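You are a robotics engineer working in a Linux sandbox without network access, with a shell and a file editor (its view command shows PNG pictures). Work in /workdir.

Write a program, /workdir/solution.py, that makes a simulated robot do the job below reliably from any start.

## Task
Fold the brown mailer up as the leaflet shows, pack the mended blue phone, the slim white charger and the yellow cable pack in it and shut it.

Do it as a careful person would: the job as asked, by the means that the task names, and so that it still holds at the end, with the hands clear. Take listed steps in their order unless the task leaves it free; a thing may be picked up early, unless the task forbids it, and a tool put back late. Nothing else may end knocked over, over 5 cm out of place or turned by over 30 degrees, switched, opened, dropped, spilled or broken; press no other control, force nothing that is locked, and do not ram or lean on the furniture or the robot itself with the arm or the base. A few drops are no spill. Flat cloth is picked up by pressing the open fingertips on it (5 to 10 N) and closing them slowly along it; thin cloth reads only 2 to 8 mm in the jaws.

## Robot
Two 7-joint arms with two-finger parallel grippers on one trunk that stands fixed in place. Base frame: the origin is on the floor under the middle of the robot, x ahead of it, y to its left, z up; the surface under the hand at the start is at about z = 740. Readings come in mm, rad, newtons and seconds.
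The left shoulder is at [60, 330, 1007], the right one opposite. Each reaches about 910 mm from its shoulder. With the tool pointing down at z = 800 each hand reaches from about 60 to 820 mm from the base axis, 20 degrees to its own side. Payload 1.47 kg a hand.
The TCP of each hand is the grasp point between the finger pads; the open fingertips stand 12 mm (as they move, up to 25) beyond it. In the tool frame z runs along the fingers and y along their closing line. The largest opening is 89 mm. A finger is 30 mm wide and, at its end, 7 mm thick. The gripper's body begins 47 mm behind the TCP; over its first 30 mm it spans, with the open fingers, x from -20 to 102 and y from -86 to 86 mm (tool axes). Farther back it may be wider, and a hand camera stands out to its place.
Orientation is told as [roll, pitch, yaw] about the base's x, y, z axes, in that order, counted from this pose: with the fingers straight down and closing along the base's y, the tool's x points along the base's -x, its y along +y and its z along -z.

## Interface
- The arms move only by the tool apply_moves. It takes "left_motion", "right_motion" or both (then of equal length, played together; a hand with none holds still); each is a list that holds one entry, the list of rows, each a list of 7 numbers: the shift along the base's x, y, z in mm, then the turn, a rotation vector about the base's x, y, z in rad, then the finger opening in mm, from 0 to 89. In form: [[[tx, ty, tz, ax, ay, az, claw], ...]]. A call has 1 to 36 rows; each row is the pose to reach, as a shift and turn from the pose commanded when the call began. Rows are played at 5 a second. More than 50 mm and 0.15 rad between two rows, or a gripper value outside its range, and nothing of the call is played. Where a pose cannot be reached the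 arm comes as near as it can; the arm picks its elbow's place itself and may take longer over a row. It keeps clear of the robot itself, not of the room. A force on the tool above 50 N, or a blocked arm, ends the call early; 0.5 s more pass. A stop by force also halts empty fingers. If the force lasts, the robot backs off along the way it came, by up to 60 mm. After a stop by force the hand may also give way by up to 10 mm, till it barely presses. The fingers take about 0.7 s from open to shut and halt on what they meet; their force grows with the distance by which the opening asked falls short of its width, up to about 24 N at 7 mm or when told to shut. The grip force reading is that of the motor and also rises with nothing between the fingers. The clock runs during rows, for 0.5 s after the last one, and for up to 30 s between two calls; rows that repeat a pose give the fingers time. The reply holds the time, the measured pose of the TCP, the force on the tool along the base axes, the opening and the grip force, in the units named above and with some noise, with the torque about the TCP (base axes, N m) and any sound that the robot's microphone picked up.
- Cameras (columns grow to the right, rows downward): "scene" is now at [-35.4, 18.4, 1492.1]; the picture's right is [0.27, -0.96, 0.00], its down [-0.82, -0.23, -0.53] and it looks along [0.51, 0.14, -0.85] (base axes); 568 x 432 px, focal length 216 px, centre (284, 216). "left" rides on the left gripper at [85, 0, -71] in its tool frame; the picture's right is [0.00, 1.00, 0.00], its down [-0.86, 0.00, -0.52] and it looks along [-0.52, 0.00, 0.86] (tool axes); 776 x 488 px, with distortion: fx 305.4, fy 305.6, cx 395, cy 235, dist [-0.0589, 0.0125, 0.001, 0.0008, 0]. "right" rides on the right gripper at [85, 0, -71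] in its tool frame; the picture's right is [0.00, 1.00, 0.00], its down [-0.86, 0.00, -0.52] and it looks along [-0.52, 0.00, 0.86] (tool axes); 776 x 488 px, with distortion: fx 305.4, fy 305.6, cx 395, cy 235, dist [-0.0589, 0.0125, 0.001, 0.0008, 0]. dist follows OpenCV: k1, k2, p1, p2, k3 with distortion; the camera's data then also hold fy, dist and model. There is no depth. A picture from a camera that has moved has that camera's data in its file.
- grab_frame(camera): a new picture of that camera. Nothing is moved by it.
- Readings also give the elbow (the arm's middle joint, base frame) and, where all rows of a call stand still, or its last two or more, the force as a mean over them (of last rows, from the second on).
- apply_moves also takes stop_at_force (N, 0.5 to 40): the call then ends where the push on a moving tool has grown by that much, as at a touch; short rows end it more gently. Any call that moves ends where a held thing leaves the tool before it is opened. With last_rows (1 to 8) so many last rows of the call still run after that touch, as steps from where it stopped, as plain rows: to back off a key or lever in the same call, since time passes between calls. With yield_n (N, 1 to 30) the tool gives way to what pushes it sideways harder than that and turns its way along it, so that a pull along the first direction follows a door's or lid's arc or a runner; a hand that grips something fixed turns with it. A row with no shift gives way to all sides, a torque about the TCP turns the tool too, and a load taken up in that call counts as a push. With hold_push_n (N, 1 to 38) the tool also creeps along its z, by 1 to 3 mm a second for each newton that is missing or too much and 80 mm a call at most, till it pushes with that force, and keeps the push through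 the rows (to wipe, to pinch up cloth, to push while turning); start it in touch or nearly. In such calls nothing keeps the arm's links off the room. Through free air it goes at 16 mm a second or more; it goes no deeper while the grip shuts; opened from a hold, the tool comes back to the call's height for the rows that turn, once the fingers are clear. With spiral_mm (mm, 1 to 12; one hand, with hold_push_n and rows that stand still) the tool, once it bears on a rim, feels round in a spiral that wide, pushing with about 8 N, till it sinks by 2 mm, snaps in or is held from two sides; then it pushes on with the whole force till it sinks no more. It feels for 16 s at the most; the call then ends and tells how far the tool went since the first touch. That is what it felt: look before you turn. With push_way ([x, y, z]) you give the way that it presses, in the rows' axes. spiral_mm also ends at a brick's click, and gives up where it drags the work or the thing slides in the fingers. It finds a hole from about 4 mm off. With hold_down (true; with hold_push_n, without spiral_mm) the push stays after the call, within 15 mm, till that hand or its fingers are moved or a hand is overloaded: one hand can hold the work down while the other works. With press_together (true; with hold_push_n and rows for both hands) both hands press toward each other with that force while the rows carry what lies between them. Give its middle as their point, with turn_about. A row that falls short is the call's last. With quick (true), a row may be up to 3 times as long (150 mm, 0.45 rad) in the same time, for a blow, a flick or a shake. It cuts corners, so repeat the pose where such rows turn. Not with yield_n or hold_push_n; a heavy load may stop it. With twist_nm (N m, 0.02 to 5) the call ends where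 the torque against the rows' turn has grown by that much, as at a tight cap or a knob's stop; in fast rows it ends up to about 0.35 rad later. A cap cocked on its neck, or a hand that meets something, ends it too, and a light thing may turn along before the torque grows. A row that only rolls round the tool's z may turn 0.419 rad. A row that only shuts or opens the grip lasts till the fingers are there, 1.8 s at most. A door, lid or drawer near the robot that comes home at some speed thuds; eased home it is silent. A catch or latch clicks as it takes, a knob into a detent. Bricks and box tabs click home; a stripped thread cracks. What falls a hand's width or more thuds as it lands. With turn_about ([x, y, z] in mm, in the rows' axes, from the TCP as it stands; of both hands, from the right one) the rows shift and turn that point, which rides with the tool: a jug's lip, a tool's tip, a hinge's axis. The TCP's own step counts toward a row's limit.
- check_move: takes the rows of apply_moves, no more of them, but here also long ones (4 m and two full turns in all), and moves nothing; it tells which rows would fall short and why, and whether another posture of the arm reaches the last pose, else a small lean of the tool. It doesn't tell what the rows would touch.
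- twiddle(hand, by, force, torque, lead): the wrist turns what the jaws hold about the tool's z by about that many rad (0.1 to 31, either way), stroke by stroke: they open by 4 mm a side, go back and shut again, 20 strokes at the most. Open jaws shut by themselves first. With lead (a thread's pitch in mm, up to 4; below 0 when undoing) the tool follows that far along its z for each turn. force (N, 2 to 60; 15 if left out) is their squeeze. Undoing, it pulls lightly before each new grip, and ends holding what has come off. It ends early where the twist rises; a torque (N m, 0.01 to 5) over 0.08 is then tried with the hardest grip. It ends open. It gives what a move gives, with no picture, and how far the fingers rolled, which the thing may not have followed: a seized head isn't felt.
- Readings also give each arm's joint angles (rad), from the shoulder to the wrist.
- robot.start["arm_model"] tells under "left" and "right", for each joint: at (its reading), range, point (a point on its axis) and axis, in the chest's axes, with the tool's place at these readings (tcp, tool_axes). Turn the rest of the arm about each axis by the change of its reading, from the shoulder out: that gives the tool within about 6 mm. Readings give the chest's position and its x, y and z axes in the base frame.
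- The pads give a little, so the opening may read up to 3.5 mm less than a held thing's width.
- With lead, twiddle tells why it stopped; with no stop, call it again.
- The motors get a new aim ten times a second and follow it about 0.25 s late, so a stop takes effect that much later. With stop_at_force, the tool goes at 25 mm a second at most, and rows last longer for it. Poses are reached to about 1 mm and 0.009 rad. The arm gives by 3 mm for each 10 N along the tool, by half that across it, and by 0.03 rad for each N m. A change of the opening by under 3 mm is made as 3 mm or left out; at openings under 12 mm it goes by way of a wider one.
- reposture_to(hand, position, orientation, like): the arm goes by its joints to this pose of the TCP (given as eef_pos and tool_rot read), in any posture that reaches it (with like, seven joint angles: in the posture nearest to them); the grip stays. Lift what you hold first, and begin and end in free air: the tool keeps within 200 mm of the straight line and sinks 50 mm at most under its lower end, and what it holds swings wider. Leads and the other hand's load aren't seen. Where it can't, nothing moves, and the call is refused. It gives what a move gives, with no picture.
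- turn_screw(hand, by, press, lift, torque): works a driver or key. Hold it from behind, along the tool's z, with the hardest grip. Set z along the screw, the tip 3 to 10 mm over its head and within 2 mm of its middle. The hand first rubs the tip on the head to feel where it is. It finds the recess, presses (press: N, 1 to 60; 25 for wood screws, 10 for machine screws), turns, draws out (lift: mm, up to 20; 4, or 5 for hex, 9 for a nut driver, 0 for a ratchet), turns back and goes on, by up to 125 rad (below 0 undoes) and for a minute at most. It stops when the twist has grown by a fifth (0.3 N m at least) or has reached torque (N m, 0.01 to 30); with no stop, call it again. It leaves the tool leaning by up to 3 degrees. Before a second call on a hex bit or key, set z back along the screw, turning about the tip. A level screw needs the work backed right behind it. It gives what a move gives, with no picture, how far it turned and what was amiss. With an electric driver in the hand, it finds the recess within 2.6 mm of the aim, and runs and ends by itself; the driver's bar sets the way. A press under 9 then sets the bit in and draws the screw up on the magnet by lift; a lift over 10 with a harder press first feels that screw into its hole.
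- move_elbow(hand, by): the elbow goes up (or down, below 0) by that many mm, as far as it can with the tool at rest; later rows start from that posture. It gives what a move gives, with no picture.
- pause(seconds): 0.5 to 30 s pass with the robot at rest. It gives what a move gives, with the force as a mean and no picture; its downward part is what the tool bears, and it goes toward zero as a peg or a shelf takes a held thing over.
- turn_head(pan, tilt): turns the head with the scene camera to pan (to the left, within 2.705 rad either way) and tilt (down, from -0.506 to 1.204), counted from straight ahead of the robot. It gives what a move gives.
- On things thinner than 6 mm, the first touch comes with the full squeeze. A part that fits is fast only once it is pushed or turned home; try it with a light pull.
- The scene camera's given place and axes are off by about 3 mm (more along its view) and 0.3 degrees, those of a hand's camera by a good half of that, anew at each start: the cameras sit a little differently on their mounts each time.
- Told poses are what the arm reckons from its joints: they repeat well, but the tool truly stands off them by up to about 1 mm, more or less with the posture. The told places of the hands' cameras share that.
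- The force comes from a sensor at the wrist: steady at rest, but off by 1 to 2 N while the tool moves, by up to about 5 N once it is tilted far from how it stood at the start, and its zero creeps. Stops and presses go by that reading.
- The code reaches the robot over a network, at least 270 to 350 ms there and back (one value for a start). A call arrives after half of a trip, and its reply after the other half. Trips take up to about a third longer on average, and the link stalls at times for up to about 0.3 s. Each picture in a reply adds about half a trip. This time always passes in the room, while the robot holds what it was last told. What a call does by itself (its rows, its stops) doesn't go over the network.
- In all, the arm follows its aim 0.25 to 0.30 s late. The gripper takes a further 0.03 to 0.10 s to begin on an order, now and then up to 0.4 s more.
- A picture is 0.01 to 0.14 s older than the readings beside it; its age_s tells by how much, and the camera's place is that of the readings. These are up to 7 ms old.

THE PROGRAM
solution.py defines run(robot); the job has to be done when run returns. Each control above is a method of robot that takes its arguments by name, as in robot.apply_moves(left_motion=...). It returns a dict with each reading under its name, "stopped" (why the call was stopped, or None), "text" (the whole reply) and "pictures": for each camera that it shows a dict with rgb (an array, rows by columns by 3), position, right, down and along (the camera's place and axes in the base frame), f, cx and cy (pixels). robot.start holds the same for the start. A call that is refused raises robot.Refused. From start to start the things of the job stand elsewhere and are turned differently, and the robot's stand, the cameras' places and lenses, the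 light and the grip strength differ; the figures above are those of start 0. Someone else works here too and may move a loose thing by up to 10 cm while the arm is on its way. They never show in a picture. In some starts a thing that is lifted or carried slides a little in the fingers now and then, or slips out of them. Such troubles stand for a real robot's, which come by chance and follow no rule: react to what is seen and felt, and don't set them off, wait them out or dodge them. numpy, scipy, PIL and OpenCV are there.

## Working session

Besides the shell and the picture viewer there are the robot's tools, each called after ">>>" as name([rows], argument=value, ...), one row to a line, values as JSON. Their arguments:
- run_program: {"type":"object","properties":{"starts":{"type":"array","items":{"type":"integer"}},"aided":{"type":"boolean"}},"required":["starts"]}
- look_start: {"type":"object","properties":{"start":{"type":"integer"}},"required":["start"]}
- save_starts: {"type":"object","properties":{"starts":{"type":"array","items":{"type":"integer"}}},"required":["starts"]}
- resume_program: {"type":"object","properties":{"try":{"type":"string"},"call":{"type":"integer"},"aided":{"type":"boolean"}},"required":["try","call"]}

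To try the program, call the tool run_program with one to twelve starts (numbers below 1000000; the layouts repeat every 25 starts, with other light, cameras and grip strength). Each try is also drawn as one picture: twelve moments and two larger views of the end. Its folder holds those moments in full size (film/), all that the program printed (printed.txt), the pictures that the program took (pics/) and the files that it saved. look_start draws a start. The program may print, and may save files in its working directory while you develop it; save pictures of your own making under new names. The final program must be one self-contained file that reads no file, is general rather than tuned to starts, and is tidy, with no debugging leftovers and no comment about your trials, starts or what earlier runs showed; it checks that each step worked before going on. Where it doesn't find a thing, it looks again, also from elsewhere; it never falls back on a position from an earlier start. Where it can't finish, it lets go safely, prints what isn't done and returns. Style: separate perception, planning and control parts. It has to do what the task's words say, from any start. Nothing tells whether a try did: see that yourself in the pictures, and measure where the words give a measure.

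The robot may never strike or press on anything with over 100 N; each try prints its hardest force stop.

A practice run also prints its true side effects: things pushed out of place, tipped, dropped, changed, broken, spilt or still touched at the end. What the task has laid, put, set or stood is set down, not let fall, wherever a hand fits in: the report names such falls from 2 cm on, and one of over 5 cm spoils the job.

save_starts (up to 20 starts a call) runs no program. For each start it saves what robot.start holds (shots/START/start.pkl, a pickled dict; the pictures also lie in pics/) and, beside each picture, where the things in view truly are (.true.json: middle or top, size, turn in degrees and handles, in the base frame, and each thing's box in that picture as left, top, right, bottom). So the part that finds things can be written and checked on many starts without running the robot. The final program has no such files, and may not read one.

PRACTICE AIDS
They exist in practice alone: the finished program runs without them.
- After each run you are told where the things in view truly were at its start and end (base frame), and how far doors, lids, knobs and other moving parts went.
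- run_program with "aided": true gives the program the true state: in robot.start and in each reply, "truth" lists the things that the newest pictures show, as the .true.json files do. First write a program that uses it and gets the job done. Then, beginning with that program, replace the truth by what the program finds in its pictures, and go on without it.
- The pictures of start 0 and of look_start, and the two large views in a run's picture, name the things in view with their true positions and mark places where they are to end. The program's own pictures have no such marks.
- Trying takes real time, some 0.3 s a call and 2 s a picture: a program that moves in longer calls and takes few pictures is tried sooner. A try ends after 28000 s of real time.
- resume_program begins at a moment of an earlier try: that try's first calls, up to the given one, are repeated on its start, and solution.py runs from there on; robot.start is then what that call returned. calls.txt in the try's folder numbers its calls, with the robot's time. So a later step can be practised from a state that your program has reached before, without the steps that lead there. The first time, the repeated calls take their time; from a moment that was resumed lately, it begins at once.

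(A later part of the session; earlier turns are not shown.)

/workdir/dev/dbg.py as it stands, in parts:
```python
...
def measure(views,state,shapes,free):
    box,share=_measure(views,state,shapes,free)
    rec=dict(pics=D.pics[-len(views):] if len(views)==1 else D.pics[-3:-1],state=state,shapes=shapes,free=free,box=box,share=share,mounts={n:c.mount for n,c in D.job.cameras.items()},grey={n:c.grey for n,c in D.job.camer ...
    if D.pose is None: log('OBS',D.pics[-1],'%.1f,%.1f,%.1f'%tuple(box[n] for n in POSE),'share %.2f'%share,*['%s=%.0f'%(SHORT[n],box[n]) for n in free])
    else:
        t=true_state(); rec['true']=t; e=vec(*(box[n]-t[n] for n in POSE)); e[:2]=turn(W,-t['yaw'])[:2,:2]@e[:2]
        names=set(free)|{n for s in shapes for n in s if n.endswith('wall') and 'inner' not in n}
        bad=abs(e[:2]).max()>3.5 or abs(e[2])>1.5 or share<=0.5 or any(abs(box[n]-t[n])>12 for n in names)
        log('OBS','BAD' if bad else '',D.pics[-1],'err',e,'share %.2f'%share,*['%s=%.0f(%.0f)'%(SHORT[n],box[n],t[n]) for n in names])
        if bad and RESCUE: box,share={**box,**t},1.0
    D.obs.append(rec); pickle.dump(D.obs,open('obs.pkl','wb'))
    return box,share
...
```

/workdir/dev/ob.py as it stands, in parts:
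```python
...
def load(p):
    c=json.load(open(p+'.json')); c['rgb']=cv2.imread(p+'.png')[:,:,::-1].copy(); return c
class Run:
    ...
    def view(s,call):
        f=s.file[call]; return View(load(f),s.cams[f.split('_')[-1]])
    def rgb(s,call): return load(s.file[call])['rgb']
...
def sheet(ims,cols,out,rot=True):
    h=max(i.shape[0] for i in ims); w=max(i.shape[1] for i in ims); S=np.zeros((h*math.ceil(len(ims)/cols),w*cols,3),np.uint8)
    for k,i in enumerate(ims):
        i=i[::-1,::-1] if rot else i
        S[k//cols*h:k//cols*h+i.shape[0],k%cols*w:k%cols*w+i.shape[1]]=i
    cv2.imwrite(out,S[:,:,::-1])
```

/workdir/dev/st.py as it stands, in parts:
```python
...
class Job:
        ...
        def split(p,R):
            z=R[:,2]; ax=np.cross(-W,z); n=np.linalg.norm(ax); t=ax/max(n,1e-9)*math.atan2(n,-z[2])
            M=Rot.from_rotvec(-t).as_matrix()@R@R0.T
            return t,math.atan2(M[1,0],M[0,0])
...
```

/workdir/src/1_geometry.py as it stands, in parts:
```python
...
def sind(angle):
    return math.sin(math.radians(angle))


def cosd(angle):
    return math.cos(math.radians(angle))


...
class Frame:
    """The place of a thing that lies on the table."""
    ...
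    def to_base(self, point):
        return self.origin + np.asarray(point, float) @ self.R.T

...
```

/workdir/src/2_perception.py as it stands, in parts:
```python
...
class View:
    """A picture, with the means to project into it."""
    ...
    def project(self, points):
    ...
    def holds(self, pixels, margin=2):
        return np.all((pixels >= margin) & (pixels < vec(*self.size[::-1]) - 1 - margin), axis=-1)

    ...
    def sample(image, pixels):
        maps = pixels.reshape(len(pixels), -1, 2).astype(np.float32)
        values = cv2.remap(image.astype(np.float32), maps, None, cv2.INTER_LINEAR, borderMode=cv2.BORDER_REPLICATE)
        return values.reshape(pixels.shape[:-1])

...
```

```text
truly, at the end (base frame, mm): brown mailer left wall top middle [524.0, 266.0, 807.0], turned to 81.2 degrees (shut 90.0, open 0.0); brown mailer right wall top middle [442.0, 83.0, 807.0], turned to 82.7 degrees (shut 90.0, open 0.0); brown mailer left lid wing middle [520.0, 256.0, 780.0], turned to 95.1 degrees (shut 90.0, open 0.0); brown mailer right lid wing middle [447.0, 92.0, 780.0], turned to 94.5 degrees (shut 90.0, open 0.0); brown mailer left outer wall middle [525.0, 269.0, 774.0], turned to 89.6 degrees (shut 90.0, open 0.0); brown mailer right outer wall middle [441.0, 80.0, 774.0], turned to 89.6 degrees (shut 90.0, open 0.0); brown mailer left inner wall middle [522.0, 262.0, 776.0], turned to 98.1 degrees (shut 90.0, open 0.0); brown mailer right inner wall middle [444.0, 86.0, 775.0], turned to 96.7 degrees (shut 90.0, open 0.0); brown mailer lid middle [484.0, 174.0, 804.0], turned to 91.5 degrees (shut 90.0, open 0.0); brown mailer front wall middle [426.0, 200.0, 774.0], turned to 89.3 degrees (shut 90.0, open 0.0); brown mailer tuck flap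 middle [429.0, 198.0, 773.0], turned to 88.1 degrees (shut 90.0, open 0.0); brown mailer back wall middle [539.0, 149.0, 774.0], turned to 90.7 degrees (shut 90.0, open 0.0); small job board middle [551.0, -161.0, 759.0], turned 94.0 degrees
truly, parts that move: brown mailer right outer wall turns from 90 (shut) to 0 (open) degrees: 0 at the start, -0.3 to 90.4 on the way, 89.6 at the end; brown mailer right front ear turns from 90 (shut) to 0 (open) degrees: -0 at the start, -27.1 to 156.3 on the way, 89.5 at the end; brown mailer right wall top turns from 90 (shut) to 0 (open) degrees: 0 at the start, -0.7 to 99.3 on the way, 82.7 at the end; brown mailer front wall turns from 90 (shut) to 0 (open) degrees: 0 at the start, 0 to 147.6 on the way, 89.3 at the end; brown mailer right back ear turns from 90 (shut) to 0 (open) degrees: 0 at the start, -27 to 152.5 on the way, 89.6 at the end; brown mailer right inner wall turns from 90 (shut) to 0 (open) degrees: 0 at the start, 0 to 109.2 on the way, 96.7 at the end; brown mailer back wall turns from 90 (shut) to 0 (open) degrees: -0 at the start, -0 to 147.3 on the way, 90.7 at the end; brown mailer right lid wing turns from 90 (shut) to 0 (open) degrees: 0 at the start, 0 to 164.5 on the way, 94.5 at the end
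The mailer is packed and shut.

start 17: the program ran to its end; ended at 1071 s after 419 calls; force stops 0; side effects: none; picture: runs/067_start17/film.png
truly, at the start (base frame, mm): brown mailer middle [459.0, 187.0, 741.0], turned -69.0 degrees; mended blue phone middle [720.0, -127.0, 754.0], turned -150.0 degrees; brown mailer inside top [462.0, 189.0, 743.0], turned -69.0 degrees; slim white charger middle [637.0, -174.0, 754.0], turned -150.0 degrees; yellow cable pack middle [563.0, -216.0, 754.0], turned 120.0 degrees; small job board middle [633.0, -176.0, 759.0], turned 120.0 degrees; brown mailer front wall middle [371.0, 154.0, 741.0], turned to 0.0 degrees (shut 90.0, open 0.0); brown mailer left outer wall middle [410.0, 314.0, 741.0], turned to 0.0 degrees (shut 90.0, open 0.0); brown mailer left front ear middle [327.0, 273.0, 741.0], turned to -0.0 degrees (shut 90.0, open 0.0); brown mailer left wall top middle [398.0, 348.0, 741.0], turned to 0.0 degrees (shut 90.0, open 0.0); brown mailer back wall middle [547.0, 221.0, 741.0], turned to -0.0 degrees (shut 90.0, open 0.0); brown mailer left back ear middle [500.0, 339.0, 741.0], turned to 0.0 degrees (shut 90.0, open 0.0); brown mailer left inner wall middle [385.0, 381.0, 741.0], turned to 0.0 degrees (shut 90.0, open 0.0); brown mailer right front ear middle [417.0, 35.0, 741.0], turned to -0.0 degrees (shut 90.0, open 0.0); brown mailer right outer wall middle [507.0, 60.0, 741.0], turned to 0.0 degrees (shut 90.0, open 0.0); brown mailer right inner wall middle [532.0, -7.0, 741.0], turned to 0.0 degrees (shut 90.0, open 0.0)
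truly, at the end (base frame, mm): brown mailer left wall top middle [523.0, 267.0, 807.0], turned to 83.2 degrees (shut 90.0, open 0.0); brown mailer right wall top middle [443.0, 84.0, 807.0], turned to 82.5 degrees (shut 90.0, open 0.0); brown mailer left lid wing middle [520.0, 258.0, 780.0], turned to 94.8 degrees (shut 90.0, open 0.0); brown mailer right lid wing middle [447.0, 93.0, 780.0], turned to 93.5 degrees (shut 90.0, open 0.0); brown mailer left outer wall middle [525.0, 270.0, 774.0], turned to 89.6 degrees (shut 90.0, open 0.0); brown mailer right outer wall middle [441.0, 81.0, 774.0], turned to 89.6 degrees (shut 90.0, open 0.0); brown mailer left inner wall middle [522.0, 264.0, 775.0], turned to 96.2 degrees (shut 90.0, open 0.0); brown mailer right inner wall middle [444.0, 87.0, 775.0], turned to 96.8 degrees (shut 90.0, open 0.0); brown mailer lid middle [484.0, 175.0, 804.0], turned to 91.5 degrees (shut 90.0, open 0.0); brown mailer front wall middle [426.0, 201.0, 774.0], turned to 89.3 degrees (shut 90.0, open 0.0); brown mailer tuck flap middle [429.0, 199.0, 773.0], turned to 88.1 degrees (shut 90.0, open 0.0); brown mailer back wall middle [539.0, 151.0, 774.0], turned to 90.7 degrees (shut 90.0, open 0.0); small job board middle [633.0, -176.0, 759.0], turned 120.0 degrees
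truly, parts that move: brown mailer front wall turns from 90 (shut) to 0 (open) degrees: 0 at the start, 0 to 147.2 on the way, 89.3 at the end; brown mailer left outer wall turns from 90 (shut) to 0 (open) degrees: 0 at the start, 0 to 90.4 on the way, 89.6 at the end; brown mailer left front ear turns from 90 (shut) to 0 (open) degrees: -0 at the start, -25.9 to 152.8 on the way, 89.5 at the end; brown mailer left wall top turns from 90 (shut) to 0 (open) degrees: 0 at the start, 0 to 99.6 on the way, 83.2 at the end; brown mailer back wall turns from 90 (shut) to 0 (open) degrees: -0 at the start, -0 to 148 on the way, 90.7 at the end; brown mailer left back ear turns from 90 (shut) to 0 (open) degrees: 0 at the start, -27.8 to 153.4 on the way, 89.6 at the end; brown mailer left inner wall turns from 90 (shut) to 0 (open) degrees: 0 at the start, -0.3 to 110 on the way, 96.2 at the end; brown mailer right front ear turns from 90 (shut) to 0 (open) degrees: -0 at the start, -25.9 to 157.5 on the way, 89.5 at the end
The mailer is packed and shut.

start 18: the program ran to its end; ended at 1040 s after 416 calls; force stops 0; side effects: none; picture: runs/067_start18/film.png
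truly, at the start (base frame, mm): brown mailer middle [415.0, 277.0, 741.0], turned -103.0 degrees; mended blue phone middle [381.0, -130.0, 754.0], turned -5.0 degrees; brown mailer inside top [419.0, 276.0, 743.0], turned -103.0 degrees; slim white charger middle [475.0, -139.0, 754.0], turned -5.0 degrees; yellow cable pack middle [560.0, -147.0, 754.0], turned -95.0 degrees; small job board middle [480.0, -139.0, 759.0], turned -95.0 degrees; brown mailer right outer wall middle [385.0, 145.0, 741.0], turned to 0.0 degrees (shut 90.0, open 0.0); brown mailer front wall middle [324.0, 298.0, 741.0], turned to 0.0 degrees (shut 90.0, open 0.0); brown mailer back wall middle [507.0, 256.0, 741.0], turned to -0.0 degrees (shut 90.0, open 0.0); brown mailer right front ear middle [297.0, 174.0, 741.0], turned to -0.0 degrees (shut 90.0, open 0.0); brown mailer right wall top middle [377.0, 110.0, 741.0], turned to 0.0 degrees (shut 90.0, open 0.0); brown mailer right inner wall middle [369.0, 75.0, 741.0], turned to 0.0 degrees (shut 90.0, open 0.0); brown mailer right back ear middle [477.0, 132.0, 741.0], turned to 0.0 degrees (shut 90.0, open 0.0); brown mailer left outer wall middle [446.0, 410.0, 741.0], turned to 0.0 degrees (shut 90.0, open 0.0); brown mailer left front ear middle [354.0, 422.0, 741.0], turned to -0.0 degrees (shut 90.0, open 0.0); brown mailer left back ear middle [534.0, 381.0, 741.0], turned to 0.0 degrees (shut 90.0, open 0.0)
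truly, at the end (base frame, mm): brown mailer left wall top middle [523.0, 267.0, 807.0], turned to 81.7 degrees (shut 90.0, open 0.0); brown mailer right wall top middle [442.0, 84.0, 807.0], turned to 81.6 degrees (shut 90.0, open 0.0); brown mailer left lid wing middle [519.0, 258.0, 780.0], turned to 95.4 degrees (shut 90.0, open 0.0); brown mailer left outer wall middle [524.0, 271.0, 774.0], turned to 89.6 degrees (shut 90.0, open 0.0); brown mailer right lid wing middle [446.0, 93.0, 780.0], turned to 93.7 degrees (shut 90.0, open 0.0); brown mailer left inner wall middle [521.0, 264.0, 775.0], turned to 97.6 degrees (shut 90.0, open 0.0); brown mailer right outer wall middle [440.0, 81.0, 774.0], turned to 89.6 degrees (shut 90.0, open 0.0); brown mailer right inner wall middle [443.0, 88.0, 775.0], turned to 97.7 degrees (shut 90.0, open 0.0); brown mailer lid middle [483.0, 176.0, 804.0], turned to 91.5 degrees (shut 90.0, open 0.0); brown mailer front wall middle [426.0, 201.0, 774.0], turned to 89.4 degrees (shut 90.0, open 0.0); brown mailer tuck flap middle [429.0, 200.0, 773.0], turned to 88.1 degrees (shut 90.0, open 0.0); brown mailer back wall middle [538.0, 151.0, 774.0], turned to 90.7 degrees (shut 90.0, open 0.0); small job board middle [480.0, -139.0, 759.0], turned -95.0 degrees; mailer leaflet middle [924.0, 300.0, 873.0], turned -94.0 degrees
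truly, parts that move: brown mailer right outer wall turns from 90 (shut) to 0 (open) degrees: 0 at the start, -0.3 to 90.4 on the way, 89.6 at the end; brown mailer front wall turns from 90 (shut) to 0 (open) degrees: 0 at the start, 0 to 148.1 on the way, 89.4 at the end; brown mailer back wall turns from 90 (shut) to 0 (open) degrees: -0 at the start, -0 to 147.9 on the way, 90.7 at the end; brown mailer right front ear turns from 90 (shut) to 0 (open) degrees: -0 at the start, -27.8 to 155.1 on the way, 89.5 at the end; brown mailer right wall top turns from 90 (shut) to 0 (open) degrees: 0 at the start, -0.7 to 98.6 on the way, 81.6 at the end; brown mailer right inner wall turns from 90 (shut) to 0 (open) degrees: 0 at the start, 0 to 109.3 on the way, 97.7 at the end; brown mailer right back ear turns from 90 (shut) to 0 (open) degrees: 0 at the start, -27.8 to 151.2 on the way, 89.6 at the end; brown mailer left outer wall turns from 90 (shut) to 0 (open) degrees: 0 at the start, 0 to 90.4 on the way, 89.6 at the end
The mailer is packed and shut.

start 19: the program ran to its end; ended at 1072 s after 415 calls; force stops 0; side effects: none; picture: runs/067_start19/film.png
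truly, at the start (base frame, mm): brown mailer middle [421.0, 146.0, 741.0], turned -115.0 degrees; mended blue phone middle [580.0, -199.0, 754.0], turned 178.0 degrees; brown mailer inside top [425.0, 145.0, 743.0], turned -115.0 degrees; slim white charger middle [485.0, -196.0, 754.0], turned 178.0 degrees; yellow cable pack middle [400.0, -192.0, 754.0], turned 88.0 degrees; small job board middle [480.0, -196.0, 759.0], turned 88.0 degrees; brown mailer back wall middle [507.0, 107.0, 741.0], turned to -0.0 degrees (shut 90.0, open 0.0); brown mailer front wall middle [336.0, 185.0, 741.0], turned to 0.0 degrees (shut 90.0, open 0.0); brown mailer right outer wall middle [364.0, 23.0, 741.0], turned to 0.0 degrees (shut 90.0, open 0.0); brown mailer right inner wall middle [335.0, -42.0, 741.0], turned to 0.0 degrees (shut 90.0, open 0.0); brown mailer right back ear middle [452.0, -8.0, 741.0], turned to 0.0 degrees (shut 90.0, open 0.0); brown mailer left outer wall middle [478.0, 270.0, 741.0], turned to 0.0 degrees (shut 90.0, open 0.0); brown mailer left back ear middle [558.0, 224.0, 741.0], turned to 0.0 degrees (shut 90.0, open 0.0); brown mailer lid middle [591.0, 69.0, 741.0], turned to -0.0 degrees (shut 90.0, open 0.0); brown mailer right lid wing middle [543.0, -37.0, 741.0], turned to 0.0 degrees (shut 90.0, open 0.0); brown mailer right wall top middle [349.0, -10.0, 741.0], turned to 0.0 degrees (shut 90.0, open 0.0)
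truly, at the end (base frame, mm): brown mailer left wall top middle [522.0, 268.0, 807.0], turned to 82.7 degrees (shut 90.0, open 0.0); brown mailer right wall top middle [441.0, 84.0, 807.0], turned to 81.3 degrees (shut 90.0, open 0.0); brown mailer left lid wing middle [519.0, 258.0, 780.0], turned to 94.8 degrees (shut 90.0, open 0.0); brown mailer right lid wing middle [446.0, 93.0, 780.0], turned to 93.5 degrees (shut 90.0, open 0.0); brown mailer left outer wall middle [524.0, 271.0, 774.0], turned to 89.6 degrees (shut 90.0, open 0.0); brown mailer right outer wall middle [440.0, 81.0, 774.0], turned to 89.6 degrees (shut 90.0, open 0.0); brown mailer left inner wall middle [521.0, 264.0, 775.0], turned to 96.6 degrees (shut 90.0, open 0.0); brown mailer right inner wall middle [443.0, 88.0, 776.0], turned to 98.0 degrees (shut 90.0, open 0.0); brown mailer lid middle [482.0, 176.0, 804.0], turned to 91.5 degrees (shut 90.0, open 0.0); brown mailer front wall middle [425.0, 201.0, 774.0], turned to 89.3 degrees (shut 90.0, open 0.0); brown mailer tuck flap middle [428.0, 200.0, 773.0], turned to 88.1 degrees (shut 90.0, open 0.0); brown mailer back wall middle [537.0, 151.0, 774.0], turned to 90.7 degrees (shut 90.0, open 0.0); small job board middle [480.0, -196.0, 759.0], turned 88.0 degrees
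truly, parts that move: brown mailer back wall turns from 90 (shut) to 0 (open) degrees: -0 at the start, -0 to 148 on the way, 90.7 at the end; brown mailer front wall turns from 90 (shut) to 0 (open) degrees: 0 at the start, 0 to 147.7 on the way, 89.3 at the end; brown mailer right outer wall turns from 90 (shut) to 0 (open) degrees: 0 at the start, -0.4 to 90.4 on the way, 89.6 at the end; brown mailer right inner wall turns from 90 (shut) to 0 (open) degrees: 0 at the start, 0 to 108.9 on the way, 98 at the end; brown mailer right back ear turns from 90 (shut) to 0 (open) degrees: 0 at the start, -27.8 to 153.2 on the way, 89.6 at the end; brown mailer left outer wall turns from 90 (shut) to 0 (open) degrees: 0 at the start, 0 to 90.4 on the way, 89.6 at the end; brown mailer left back ear turns from 90 (shut) to 0 (open) degrees: 0 at the start, -27.8 to 154.6 on the way, 89.6 at the end; brown mailer lid turns from 90 (shut) to 0 (open) degrees: -0 at the start, -3.4 to 91.5 on the way, 91.5 at the end
The mailer is packed and shut.

start 20: the program ran to its end; ended at 1069 s after 419 calls; force stops 0; side effects: none; picture: runs/067_start20/film.png
truly, at the start (base frame, mm): brown mailer middle [403.0, 200.0, 741.0], turned -103.0 degrees; mended blue phone middle [295.0, -160.0, 754.0], turned 0.0 degrees; brown mailer inside top [407.0, 199.0, 743.0], turned -103.0 degrees; slim white charger middle [390.0, -160.0, 754.0], turned 0.0 degrees; yellow cable pack middle [475.0, -160.0, 754.0], turned -90.0 degrees; brown mailer left back ear middle [522.0, 304.0, 741.0], turned to 0.0 degrees (shut 90.0, open 0.0); brown mailer back wall middle [495.0, 179.0, 741.0], turned to -0.0 degrees (shut 90.0, open 0.0); brown mailer left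 outer wall middle [433.0, 333.0, 741.0], turned to 0.0 degrees (shut 90.0, open 0.0); brown mailer left wall top middle [441.0, 368.0, 741.0], turned to 0.0 degrees (shut 90.0, open 0.0); brown mailer left lid wing middle [611.0, 272.0, 741.0], turned to 0.0 degrees (shut 90.0, open 0.0); brown mailer lid middle [585.0, 159.0, 741.0], turned to -0.0 degrees (shut 90.0, open 0.0); brown mailer left inner wall middle [449.0, 402.0, 741.0], turned to 0.0 degrees (shut 90.0, open 0.0); small job board middle [395.0, -160.0, 759.0], turned -90.0 degrees; brown mailer left front ear middle [341.0, 345.0, 741.0], turned to -0.0 degrees (shut 90.0, open 0.0); brown mailer front wall middle [312.0, 221.0, 741.0], turned to 0.0 degrees (shut 90.0, open 0.0); brown mailer right back ear middle [466.0, 55.0, 741.0], turned to 0.0 degrees (shut 90.0, open 0.0)
truly, at the end (base frame, mm): brown mailer left wall top middle [521.0, 267.0, 807.0], turned to 80.9 degrees (shut 90.0, open 0.0); brown mailer right wall top middle [440.0, 84.0, 807.0], turned to 83.4 degrees (shut 90.0, open 0.0); brown mailer left lid wing middle [518.0, 257.0, 780.0], turned to 95.1 degrees (shut 90.0, open 0.0); brown mailer right lid wing middle [445.0, 92.0, 780.0], turned to 93.6 degrees (shut 90.0, open 0.0); brown mailer left outer wall middle [522.0, 270.0, 774.0], turned to 89.6 degrees (shut 90.0, open 0.0); brown mailer right outer wall middle [439.0, 81.0, 774.0], turned to 89.6 degrees (shut 90.0, open 0.0); brown mailer left inner wall middle [520.0, 264.0, 776.0], turned to 98.4 degrees (shut 90.0, open 0.0); brown mailer right inner wall middle [442.0, 87.0, 775.0], turned to 95.9 degrees (shut 90.0, open 0.0); brown mailer lid middle [481.0, 175.0, 804.0], turned to 91.5 degrees (shut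 90.0, open 0.0); brown mailer front wall middle [424.0, 201.0, 774.0], turned to 89.3 degrees (shut 90.0, open 0.0); brown mailer tuck flap middle [427.0, 199.0, 773.0], turned to 88.1 degrees (shut 90.0, open 0.0); brown mailer back wall middle [537.0, 151.0, 774.0], turned to 90.7 degrees (shut 90.0, open 0.0); small job board middle [395.0, -160.0, 759.0], turned -90.0 degrees; mailer leaflet middle [850.0, 122.0, 873.0], turned -83.0 degrees
truly, parts that move: brown mailer left back ear turns from 90 (shut) to 0 (open) degrees: 0 at the start, -27.8 to 154.7 on the way, 89.6 at the end; brown mailer back wall turns from 90 (shut) to 0 (open) degrees: -0 at the start, -0 to 148 on the way, 90.7 at the end; brown mailer left outer wall turns from 90 (shut) to 0 (open) degrees: 0 at the start, 0 to 90.4 on the way, 89.6 at the end; brown mailer left wall top turns from 90 (shut) to 0 (open) degrees: 0 at the start, -0.1 to 99.6 on the way, 80.9 at the end; brown mailer left lid wing turns from 90 (shut) to 0 (open) degrees: 0 at the start, 0 to 164.4 on the way, 95.1 at the end; brown mailer lid turns from 90 (shut) to 0 (open) degrees: -0 at the start, -4 to 91.5 on the way, 91.5 at the end; brown mailer left inner wall turns from 90 (shut) to 0 (open) degrees: 0 at the start, -1.2 to 109.6 on the way, 98.4 at the end; brown mailer left front ear turns from 90 (shut) to 0 (open) degrees: -0 at the start, -27.8 to 151.9 on the way, 89.6 at the end
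The mailer is packed and shut.

start 22: the program ran to its end; ended at 1063 s after 418 calls; force stops 0; side effects: none; picture: runs/067_start22/film.png
truly, at the start (base frame, mm): brown mailer middle [388.0, 185.0, 741.0], turned -91.0 degrees; mended blue phone middle [295.0, -210.0, 754.0], turned 0.0 degrees; brown mailer inside top [392.0, 185.0, 743.0], turned -91.0 degrees; slim white charger middle [390.0, -210.0, 754.0], turned 0.0 degrees; yellow cable pack middle [475.0, -210.0, 754.0], turned -90.0 degrees; small job board middle [395.0, -210.0, 759.0], turned -90.0 degrees; brown mailer back wall middle [482.0, 184.0, 741.0], turned to -0.0 degrees (shut 90.0, open 0.0); brown mailer right back ear middle [480.0, 57.0, 741.0], turned to 0.0 degrees (shut 90.0, open 0.0); brown mailer right outer wall middle [387.0, 49.0, 741.0], turned to 0.0 degrees (shut 90.0, open 0.0); brown mailer front wall middle [294.0, 186.0, 741.0], turned to 0.0 degrees (shut 90.0, open 0.0); brown mailer lid middle [575.0, 183.0, 741.0], turned to -0.0 degrees (shut 90.0, open 0.0); brown mailer left back ear middle [482.0, 312.0, 741.0], turned to 0.0 degrees (shut 90.0, open 0.0); brown mailer left outer wall middle [389.0, 321.0, 741.0], turned to 0.0 degrees (shut 90.0, open 0.0); brown mailer right wall top middle [386.0, 13.0, 741.0], turned to 0.0 degrees (shut 90.0, open 0.0); brown mailer right front ear middle [294.0, 59.0, 741.0], turned to -0.0 degrees (shut 90.0, open 0.0); brown mailer right lid wing middle [574.0, 67.0, 741.0], turned to 0.0 degrees (shut 90.0, open 0.0)
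truly, at the end (base frame, mm): brown mailer left wall top middle [524.0, 267.0, 807.0], turned to 81.7 degrees (shut 90.0, open 0.0); brown mailer right wall top middle [442.0, 84.0, 807.0], turned to 82.2 degrees (shut 90.0, open 0.0); brown mailer left lid wing middle [521.0, 257.0, 780.0], turned to 95.4 degrees (shut 90.0, open 0.0); brown mailer left outer wall middle [526.0, 270.0, 774.0], turned to 89.6 degrees (shut 90.0, open 0.0); brown mailer left inner wall middle [523.0, 263.0, 775.0], turned to 97.6 degrees (shut 90.0, open 0.0); brown mailer right lid wing middle [446.0, 92.0, 780.0], turned to 93.0 degrees (shut 90.0, open 0.0); brown mailer right outer wall middle [440.0, 81.0, 774.0], turned to 89.6 degrees (shut 90.0, open 0.0); brown mailer right inner wall middle [443.0, 88.0, 775.0], turned to 97.1 degrees (shut 90.0, open 0.0); brown mailer lid middle [484.0, 175.0, 804.0], turned to 91.5 degrees (shut 90.0, open 0.0); brown mailer front wall middle [427.0, 201.0, 774.0], turned to 89.3 degrees (shut 90.0, open 0.0); brown mailer tuck flap middle [430.0, 200.0, 773.0], turned to 88.1 degrees (shut 90.0, open 0.0); brown mailer back wall middle [539.0, 150.0, 774.0], turned to 90.7 degrees (shut 90.0, open 0.0); small job board middle [395.0, -210.0, 759.0], turned -90.0 degrees
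truly, parts that move: brown mailer back wall turns from 90 (shut) to 0 (open) degrees: -0 at the start, -0 to 147.9 on the way, 90.7 at the end; brown mailer right back ear turns from 90 (shut) to 0 (open) degrees: 0 at the start, -27.8 to 152.7 on the way, 89.6 at the end; brown mailer right outer wall turns from 90 (shut) to 0 (open) degrees: 0 at the start, -0.3 to 90.4 on the way, 89.6 at the end; brown mailer front wall turns from 90 (shut) to 0 (open) degrees: 0 at the start, 0 to 148 on the way, 89.3 at the end; brown mailer lid turns from 90 (shut) to 0 (open) degrees: -0 at the start, -3.4 to 91.5 on the way, 91.5 at the end; brown mailer left back ear turns from 90 (shut) to 0 (open) degrees: 0 at the start, -27.8 to 155.5 on the way, 89.6 at the end; brown mailer left outer wall turns from 90 (shut) to 0 (open) degrees: 0 at the start, 0 to 90.4 on the way, 89.6 at the end; brown mailer right wall top turns from 90 (shut) to 0 (open) degrees: 0 at the start, -0.7 to 99.6 on the way, 82.2 at the end
The mailer is packed and shut.

start 32: the program ran to its end; ended at 1050 s after 419 calls; force stops 0; side effects: none; picture: runs/067_start32/film.png
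truly, at the start (base frame, mm): brown mailer middle [461.0, 63.0, 741.0], turned -107.0 degrees; mended blue phone middle [395.0, -260.0, 754.0], turned 0.0 degrees; brown mailer inside top [465.0, 62.0, 743.0], turned -107.0 degrees; slim white charger middle [490.0, -260.0, 754.0], turned 0.0 degrees; yellow cable pack middle [575.0, -260.0, 754.0], turned -90.0 degrees; small job board middle [495.0, -260.0, 759.0], turned -90.0 degrees; brown mailer front wall middle [371.0, 90.0, 741.0], turned to 0.0 degrees (shut 90.0, open 0.0); brown mailer left outer wall middle [501.0, 193.0, 741.0], turned to 0.0 degrees (shut 90.0, open 0.0); brown mailer back wall middle [551.0, 35.0, 741.0], turned to -0.0 degrees (shut 90.0, open 0.0); brown mailer left front ear middle [409.0, 212.0, 741.0], turned to -0.0 degrees (shut 90.0, open 0.0); brown mailer left wall top middle [511.0, 227.0, 741.0], turned to 0.0 degrees (shut 90.0, open 0.0); brown mailer left back ear middle [587.0, 158.0, 741.0], turned to 0.0 degrees (shut 90.0, open 0.0); brown mailer right outer wall middle [421.0, -67.0, 741.0], turned to 0.0 degrees (shut 90.0, open 0.0); brown mailer right front ear middle [335.0, -32.0, 741.0], turned to -0.0 degrees (shut 90.0, open 0.0); brown mailer left inner wall middle [521.0, 261.0, 741.0], turned to 0.0 degrees (shut 90.0, open 0.0); brown mailer right inner wall middle [400.0, -135.0, 741.0], turned to 0.0 degrees (shut 90.0, open 0.0)
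truly, at the end (base frame, mm): brown mailer left wall top middle [521.0, 268.0, 807.0], turned to 82.6 degrees (shut 90.0, open 0.0); brown mailer right wall top middle [440.0, 85.0, 807.0], turned to 83.3 degrees (shut 90.0, open 0.0); brown mailer left lid wing middle [518.0, 258.0, 780.0], turned to 95.2 degrees (shut 90.0, open 0.0); brown mailer left outer wall middle [523.0, 271.0, 774.0], turned to 89.6 degrees (shut 90.0, open 0.0); brown mailer right lid wing middle [445.0, 93.0, 780.0], turned to 93.0 degrees (shut 90.0, open 0.0); brown mailer left inner wall middle [520.0, 265.0, 775.0], turned to 96.8 degrees (shut 90.0, open 0.0); brown mailer right outer wall middle [439.0, 82.0, 774.0], turned to 89.6 degrees (shut 90.0, open 0.0); brown mailer right inner wall middle [442.0, 88.0, 775.0], turned to 96.0 degrees (shut 90.0, open 0.0); brown mailer lid middle [481.0, 176.0, 804.0], turned to 91.5 degrees (shut 90.0, open 0.0); brown mailer front wall middle [424.0, 201.0, 774.0], turned to 89.3 degrees (shut 90.0, open 0.0); brown mailer tuck flap middle [427.0, 200.0, 773.0], turned to 88.1 degrees (shut 90.0, open 0.0); brown mailer back wall middle [537.0, 152.0, 774.0], turned to 90.7 degrees (shut 90.0, open 0.0); small job board middle [495.0, -260.0, 759.0], turned -90.0 degrees
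truly, parts that move: brown mailer front wall turns from 90 (shut) to 0 (open) degrees: 0 at the start, 0 to 147.8 on the way, 89.3 at the end; brown mailer left outer wall turns from 90 (shut) to 0 (open) degrees: 0 at the start, 0 to 90.4 on the way, 89.6 at the end; brown mailer back wall turns from 90 (shut) to 0 (open) degrees: -0 at the start, -0 to 148.1 on the way, 90.7 at the end; brown mailer left front ear turns from 90 (shut) to 0 (open) degrees: -0 at the start, -27.8 to 152.3 on the way, 89.5 at the end; brown mailer left wall top turns from 90 (shut) to 0 (open) degrees: 0 at the start, 0 to 99.5 on the way, 82.6 at the end; brown mailer left back ear turns from 90 (shut) to 0 (open) degrees: 0 at the start, -27.8 to 154.8 on the way, 89.6 at the end; brown mailer right outer wall turns from 90 (shut) to 0 (open) degrees: 0 at the start, -0.4 to 90.4 on the way, 89.6 at the end; brown mailer right front ear turns from 90 (shut) to 0 (open) degrees: -0 at the start, -27.8 to 155.4 on the way, 89.5 at the end
The mailer is packed and shut.
```

```bash
cd /workdir; sed -i 's/share<=0.5/share<=GOOD_SHARE/' dev/dbg.py; dev/sum 067 | cut -c1-150; for r in runs/067_*; do echo $(basename $r) $(grep '^OBS' $r/log.txt | tail -1 | cut -c5-) minshare $(grep '^OBS' $r/log.txt | grep -o 'share [0-9.]*' | sort | head -1) $(grep -o '[rl]lw=[0-9]*(' $r/log.txt) $(grep -o 'ROOM.*' $r/log.txt | grep -o '\[.*'); done; grep -h -i "slid\|slip\|leant\|thud" runs/067_*/log.txt | cut -c1-200 | grep -v "slide<" | head -20; ls runs/067_start18/pics | head -12; ls /workdir/*.png /workdir/notes* 2>/dev/null
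```

```text
--- 067_start15 END 1093.3 b The mailer is packed and shut.
ITEM BAD 12 cable pack [1.5 8.4] 0 true [422.0, -107.0, 754.0] 0
TROUBLE pack the charger the charger has moved
TROUBLE pack the charger the charger had to be slid clear first
ITEM BAD 333 cable pack [ 7.7 -3.5] -0 true [490.0, 212.0, 751.0] 0
--- 067_start16 END 1043.8 r The mailer is packed and shut.
OBS BAD 416 err [-0.3  0.3 -0.3] share 0.94 lid=114(92)
--- 067_start17 END 1069.2 f The mailer is packed and shut.
ITEM BAD 12 cable pack [-9.5 -0. ] 0 true [563.0, -216.0, 754.0] 0
OBS BAD 139 err [-3.7  0.4  0.6] share 0.72 lid=-2(1)
ITEM BAD 313 cable pack [ 9.1 -4.2] 1 true [490.0, 211.0, 751.0] 0
OBS BAD 359 err [-0.2  0.1  0.5] share 0.88 rlw=80(94) lid=-1(-1)
--- 067_start18 END 1038.0 r The mailer is packed and shut.
OBS BAD 416 err [-0.6  0.7 -0.2] share 0.88 lid=114(92)
--- 067_start19 END 1070.5 b The mailer is packed and shut.
ITEM BAD 310 cable pack [ 8.5 -4. ] 0 true [490.0, 213.0, 751.0] 0
--- 067_start20 END 1067.2 l The mailer is packed and shut.
ITEM BAD 12 charger [ 6.7 -3.6] 0 true [390.0, -160.0, 754.0] 0
--- 067_start22 END 1060.9 b The mailer is packed and shut.
ITEM BAD 12 charger [3.6 8.6] 0 true [390.0, -210.0, 754.0] 0
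OBS BAD 418 err [-1.4 -0.6  0. ] share 0.95 lid=115(92)
--- 067_start27 END 1080.7 f The mailer is packed and shut.
ITEM BAD 274 charger None None true [538.0, -172.0, 754.0] 0
TROUBLE pack the charger the charger has moved
TROUBLE pack the charger the charger had to be slid clear first
ITEM BAD 335 cable pack [ 9.7 -3.1] 1 true [488.0, 211.0, 751.0] 0
OBS BAD 440 err [-0.3  0.6  0.2] share 0.92 lid=115(92)
--- 067_start28 END 1044.7 l The mailer is packed and shut.
--- 067_start31 END 1054.0 b The mailer is packed and shut.
ITEM BAD 289 charger [ 7.6 -1.6] 1 true [452.0, 159.0, 751.0] 0
ITEM BAD 313 cable pack [ 8.7 -2.2] -0 true [488.0, 213.0, 751.0] 0
--- 067_start32 END 1048.3 f The mailer is packed and shut.
ITEM BAD 289 charger [ 6.4 -4.1] -0 true [452.0, 158.0, 751.0] 0
--- 067_start38 END 1034.8 b The mailer is packed and shut.
ITEM BAD 12 charger [13.6  1.4] -2 true [408.0, -221.0, 754.0] 0
ITEM BAD 312 cable pack [ 8.6 -2.9] 0 true [491.0, 212.0, 751.0] 0
OBS BAD 417 err [-0.4  1.8 -0. ] share 0.91 lid=123(92)
067_start15 438 err [0.2 1.9 0. ] share 0.84 lid=89(92) minshare share 0.59 rlw=87( llw=85( [37.0, 39.0] [14.0, 50.0] [33.0, 40.0] [34.0, 50.0] [50.0, 50.0]
067_start16 BAD 416 err [-0.3 0.3 -0.3] share 0.94 lid=114(92) minshare share 0.68 rlw=86( llw=86( [41.0, 35.0] [50.0, 35.0] [50.0, 50.0]
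067_start17 419 err [-1.1 -0.3 0.1] share 0.87 lid=88(92) minshare share 0.60 rlw=80( llw=88( [39.0, 35.0] [50.0, 50.0] [50.0, 50.0]
067_start18 BAD 416 err [-0.6 0.7 -0.2] share 0.88 lid=114(92) minshare share 0.62 rlw=89( llw=88( [39.0, 37.0] [50.0, 34.0] [50.0, 50.0]
067_start19 415 err [-0.5 -1. -0.2] share 0.88 lid=89(92) minshare share 0.66 rlw=83( llw=92( [39.0, 36.0] [50.0, 35.0] [50.0, 50.0]
067_start20 419 err [-0.2 -0.1 -0.1] share 0.84 lid=89(92) minshare share 0.61 rlw=88( llw=87( [36.0, 39.0] [35.0, 50.0] [50.0, 50.0]
067_start22 BAD 418 err [-1.4 -0.6 0. ] share 0.95 lid=115(92) minshare share 0.59 rlw=89( llw=89( [35.0, 39.0] [31.0, 50.0] [50.0, 50.0]
067_start27 BAD 440 err [-0.3 0.6 0.2] share 0.92 lid=115(92) minshare share 0.58 rlw=89( llw=84( [35.0, 41.0] [50.0, 14.0] [42.0, 32.0] [42.0, 50.0] [50.0, 50.0]
067_start28 417 err [-0.3 0.4 -0. ] share 0.85 lid=88(92) minshare share 0.63 rlw=85( llw=88( [40.0, 36.0] [50.0, 35.0] [50.0, 50.0]
067_start31 419 err [-0.7 1.5 -0.1] share 0.85 lid=89(92) minshare share 0.66 rlw=87( llw=89( [40.0, 36.0] [50.0, 33.0] [50.0, 50.0]
067_start32 419 err [-0.6 -2.1 -0.1] share 0.88 lid=89(92) minshare share 0.65 rlw=83( llw=86( [36.0, 40.0] [35.0, 50.0] [50.0, 50.0]
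067_start38 BAD 417 err [-0.4 1.8 -0. ] share 0.91 lid=123(92) minshare share 0.66 rlw=87( llw=88( [37.0, 39.0] [35.0, 50.0] [50.0, 50.0]
TROUBLE pack the charger the charger had to be slid clear first
TROUBLE pack the charger the charger had to be slid clear first
000_left.json
000_left.png
000_right.json
000_right.png
000_scene.json
000_scene.png
004_left.json
004_left.png
008_right.json
008_right.png
011_right.json
011_right.png
```

View /workdir/runs/067_start27/film.png

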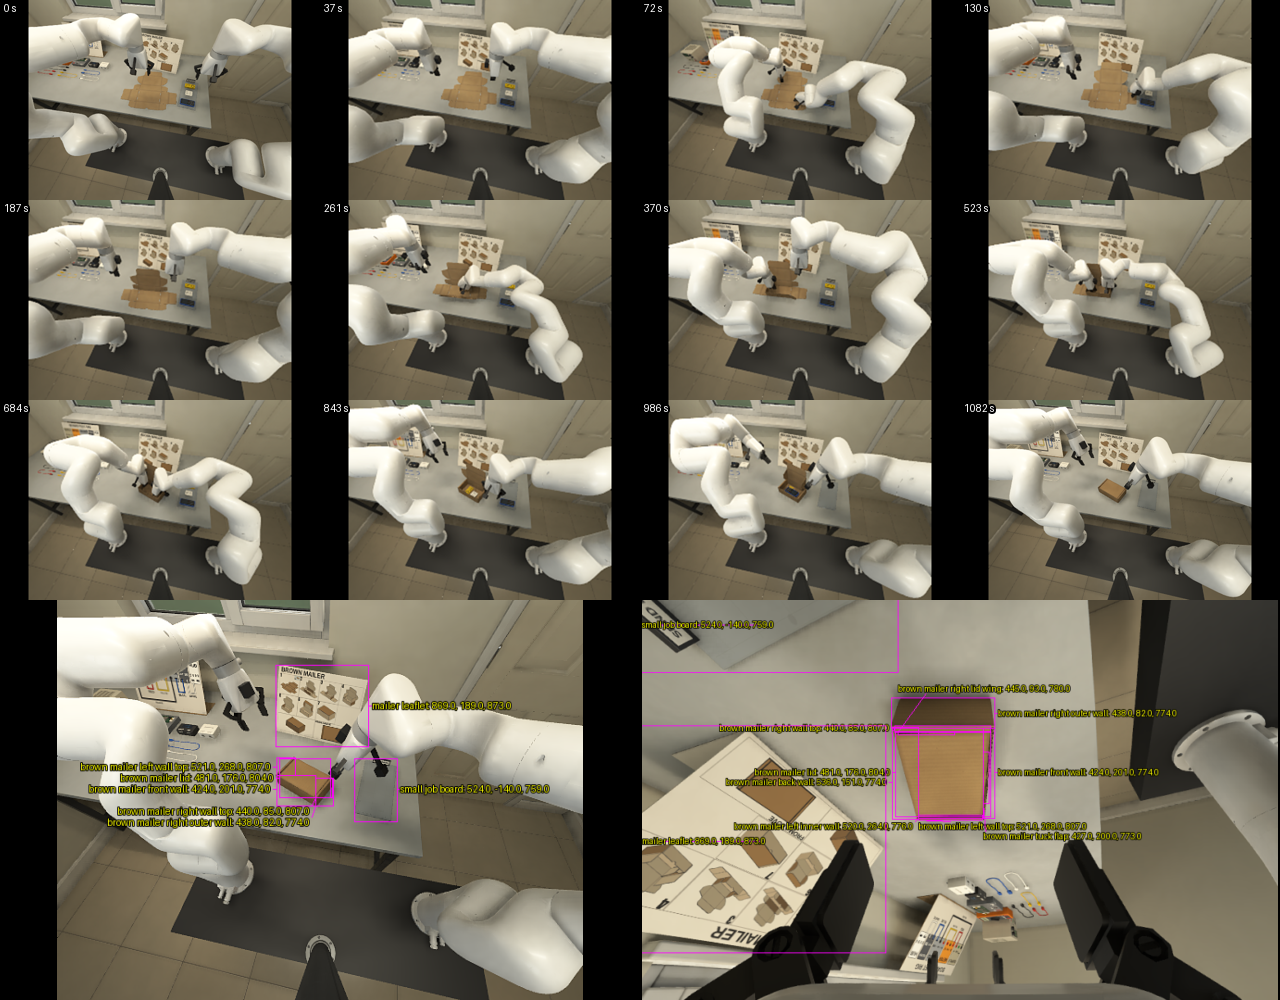

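```bash
cd /workdir && cat > /tmp/a.py <<'E'
from ob import *
best=[]
for r,(x,y,yaw) in {'067_start28':(835,251,-71),'067_start20':(850,122,-83),'067_start27':(869,189,-98)}.items():
    R=Run(r); F=Frame(x,y,yaw+90)
    a,b=np.meshgrid(np.arange(230,-230,-.5),np.arange(170,-170,-.5))
    lean=22
    P=F.to_base(np.dstack([b*sind(lean)-35,a,133+b*cosd(lean)]))
    for c in R.file:
        p=load(R.file[c]); v=View(p,R.cams[R.file[c].split('_')[-1]]) if c<30 or c%3==0 else None
        if v is None: continue
        px=v.project(P[::20,::20].reshape(-1,3)); ok=v.holds(px)&(v.sample(v.light,px[:,None])[:,0]>-1)
        q=px[ok]
        if ok.mean()>.6: best.append((ok.mean()**4*cv2.contourArea(cv2.convexHull(np.float32(q))),r,c,R,P))
best.sort(key=lambda b:-b[0]); ims=[]
for s,r,c,R,P in [best[0],[b for b in best if b[1]!=best[0][1]][0]]:
    v=R.view(c); px=v.project(P.reshape(-1,3)).reshape(*P.shape[:2],2).astype(np.float32)
    ims.append(cv2.remap(R.rgb(c),px,None,cv2.INTER_CUBIC))
sheet(ims,2,'/tmp/s.png',rot=False)
E
./py /tmp/a.py
```

```text
(no output)
```

View /tmp/s.png

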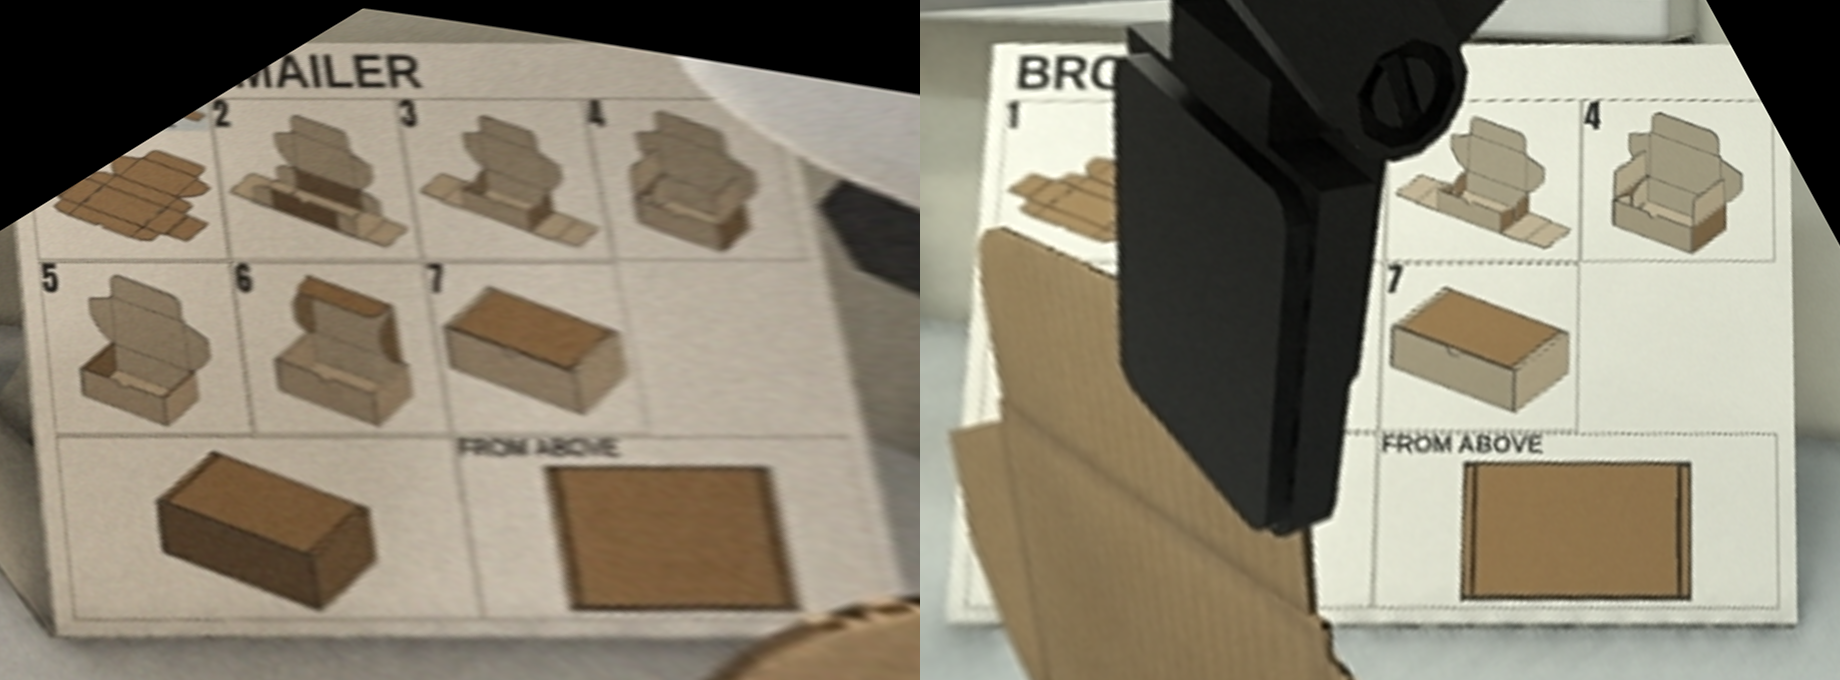

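```bash
cd /workdir && for r in runs/065_* runs/067_*; do echo $(basename $r) $(grep 'carry<set_down' $r/log.txt | awk '{print $5,$8}') '|' $(grep '^ITEM' $r/log.txt | grep -E 'true \[4[0-9.]*, [12][0-9][0-9]' | sed 's/.*\] \(-\?[0-9]*\) true/\1/; s/\.0//g'); done; grep -h "held thing" runs/06[57]_*/log.txt | awk '{print $3}' | sort | uniq -c; grep -h '^#' runs/06[57]_*/log.txt | grep -oE "[A-Za-z][a-z']+ [a-z' ]{12,}" | sort | uniq -c | sort -rn | head -12
```

```text
065_start1 -13,-27,6 g50 -14,37,7 g40 -12,0,23 g54 | -0 [454, 156, 751] 0 -0 [492, 209, 751] 0 -0 [470, 180, 768] 1
065_start10 -14,-27,5 g50 -14,36,7 g39 -12,0,22 g54 | -2 [457, 157, 751] 0 -0 [492, 210, 751] 0 ITEM BAD 336 phone None None true [471, 178, 768] 1
065_start11 -14,-26,13 g50 -14,37,8 g39 -12,-0,26 g54 | -0 [456, 156, 751] 0 -0 [494, 208, 751] 0 0 [472, 178, 768] 1
065_start12 -14,-28,6 g50 -14,37,7 g39 -12,0,23 g54 | -2 [455, 157, 751] 0 0 [494, 212, 751] 0 0 [472, 182, 768] 1
065_start14 -13,-27,6 g50 -14,37,7 g39 -12,-0,23 g54 | -0 [453, 155, 751] 0 1 [492, 208, 751] 0 1 [471, 179, 768] 1
065_start21 -13,-28,6 g50 -14,37,7 g39 -12,-0,22 g54 | -0 [455, 152, 751] 0 -0 [493, 207, 751] 0 -0 [470, 176, 768] 1
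065_start23 -14,-27,5 g50 -14,37,6 g40 -12,0,22 g54 | 1 [453, 158, 751] 0 0 [490, 213, 751] 0 0 [469, 183, 768] 1
065_start24 -13,-27,6 g50 -14,37,7 g39 -12,0,23 g54 | 0 [453, 154, 751] 0 -0 [492, 207, 751] 0 -0 [470, 177, 768] 1
065_start4 -14,-27,6 g50 -13,37,7 g39 -12,-1,22 g54 | ITEM BAD 297 charger None None true [455, 158, 751] 0 -0 [491, 211, 751] 0 0 [472, 180, 768] 1
065_start5 -13,-27,6 g51 -14,37,6 g40 -12,0,22 g54 | 0 [454, 157, 751] 0 0 [492, 209, 751] 0 ITEM BAD 334 phone None None true [472, 181, 768] 1
065_start8 -14,-26,6 g50 -14,37,7 g40 -12,0,22 g54 | 0 [454, 156, 751] 0 0 [490, 210, 751] 0 ITEM BAD 337 phone None None true [470, 179, 768] 1
065_start9 |
067_start15 -14,-27,6 g50 -14,37,7 g40 -12,-0,23 g54 | 1 [455, 157, 751] 0 -0 [490, 212, 751] 0 0 [472, 182, 768] 1
067_start16 -14,-27,6 g50 -14,37,11 g39 -12,1,29 g54 | 0 [454, 155, 751] 0 -0 [491, 208, 751] 0 0 [472, 178, 768] 1
067_start17 -14,-27,6 g50 -14,37,7 g39 -12,1,23 g54 | 1 [453, 157, 751] 0 1 [490, 211, 751] 0 1 [472, 182, 768] 1
067_start18 -14,-27,6 g50 -14,37,7 g39 -12,0,23 g54 | -0 [455, 159, 751] 0 -0 [492, 213, 751] 0 -0 [473, 182, 768] 1
067_start19 -14,-27,5 g50 -14,37,7 g40 -12,0,22 g54 | 1 [455, 158, 751] 0 0 [490, 213, 751] 0 0 [471, 182, 768] 1
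067_start20 -14,-27,6 g50 -14,38,7 g39 -12,-1,22 g54 | 1 [454, 156, 751] 0 -0 [491, 210, 751] 0 -0 [470, 178, 768] 1
067_start22 -14,-27,6 g50 -14,37,7 g40 -12,0,23 g54 | 0 [456, 156, 751] 0 0 [492, 209, 751] 0 0 [473, 178, 768] 1
067_start27 -14,-26,7 g51 -14,37,7 g39 -12,-0,22 g54 | -1 [452, 159, 751] 0 1 [488, 211, 751] 0 -0 [470, 181, 768] 1
067_start28 -14,-26,8 g50 -14,37,8 g40 -12,0,24 g54 | 2 [454, 155, 751] 0 2 [489, 209, 751] 0 1 [469, 178, 768] 1
067_start31 -14,-27,6 g50 -14,37,7 g40 -12,-0,23 g54 | 1 [452, 159, 751] 0 -0 [488, 213, 751] 0 0 [471, 182, 768] 1
067_start32 -14,-27,5 g50 -15,37,6 g39 -11,0,21 g54 | -0 [452, 158, 751] 0 -0 [488, 211, 751] 0 -0 [470, 181, 768] 1
067_start38 -13,-27,6 g50 -14,38,7 g39 -11,0,23 g54 | 1 [453, 158, 751] 0 0 [491, 212, 751] 0 0 [472, 183, 768] 1
      7 enter<shut_lid<logged
      6 follow<pry<raise_side
      4 latch<roll_side<logged
     17 the held thing left the tool
     17 the commanded pose is now the measured one 
```

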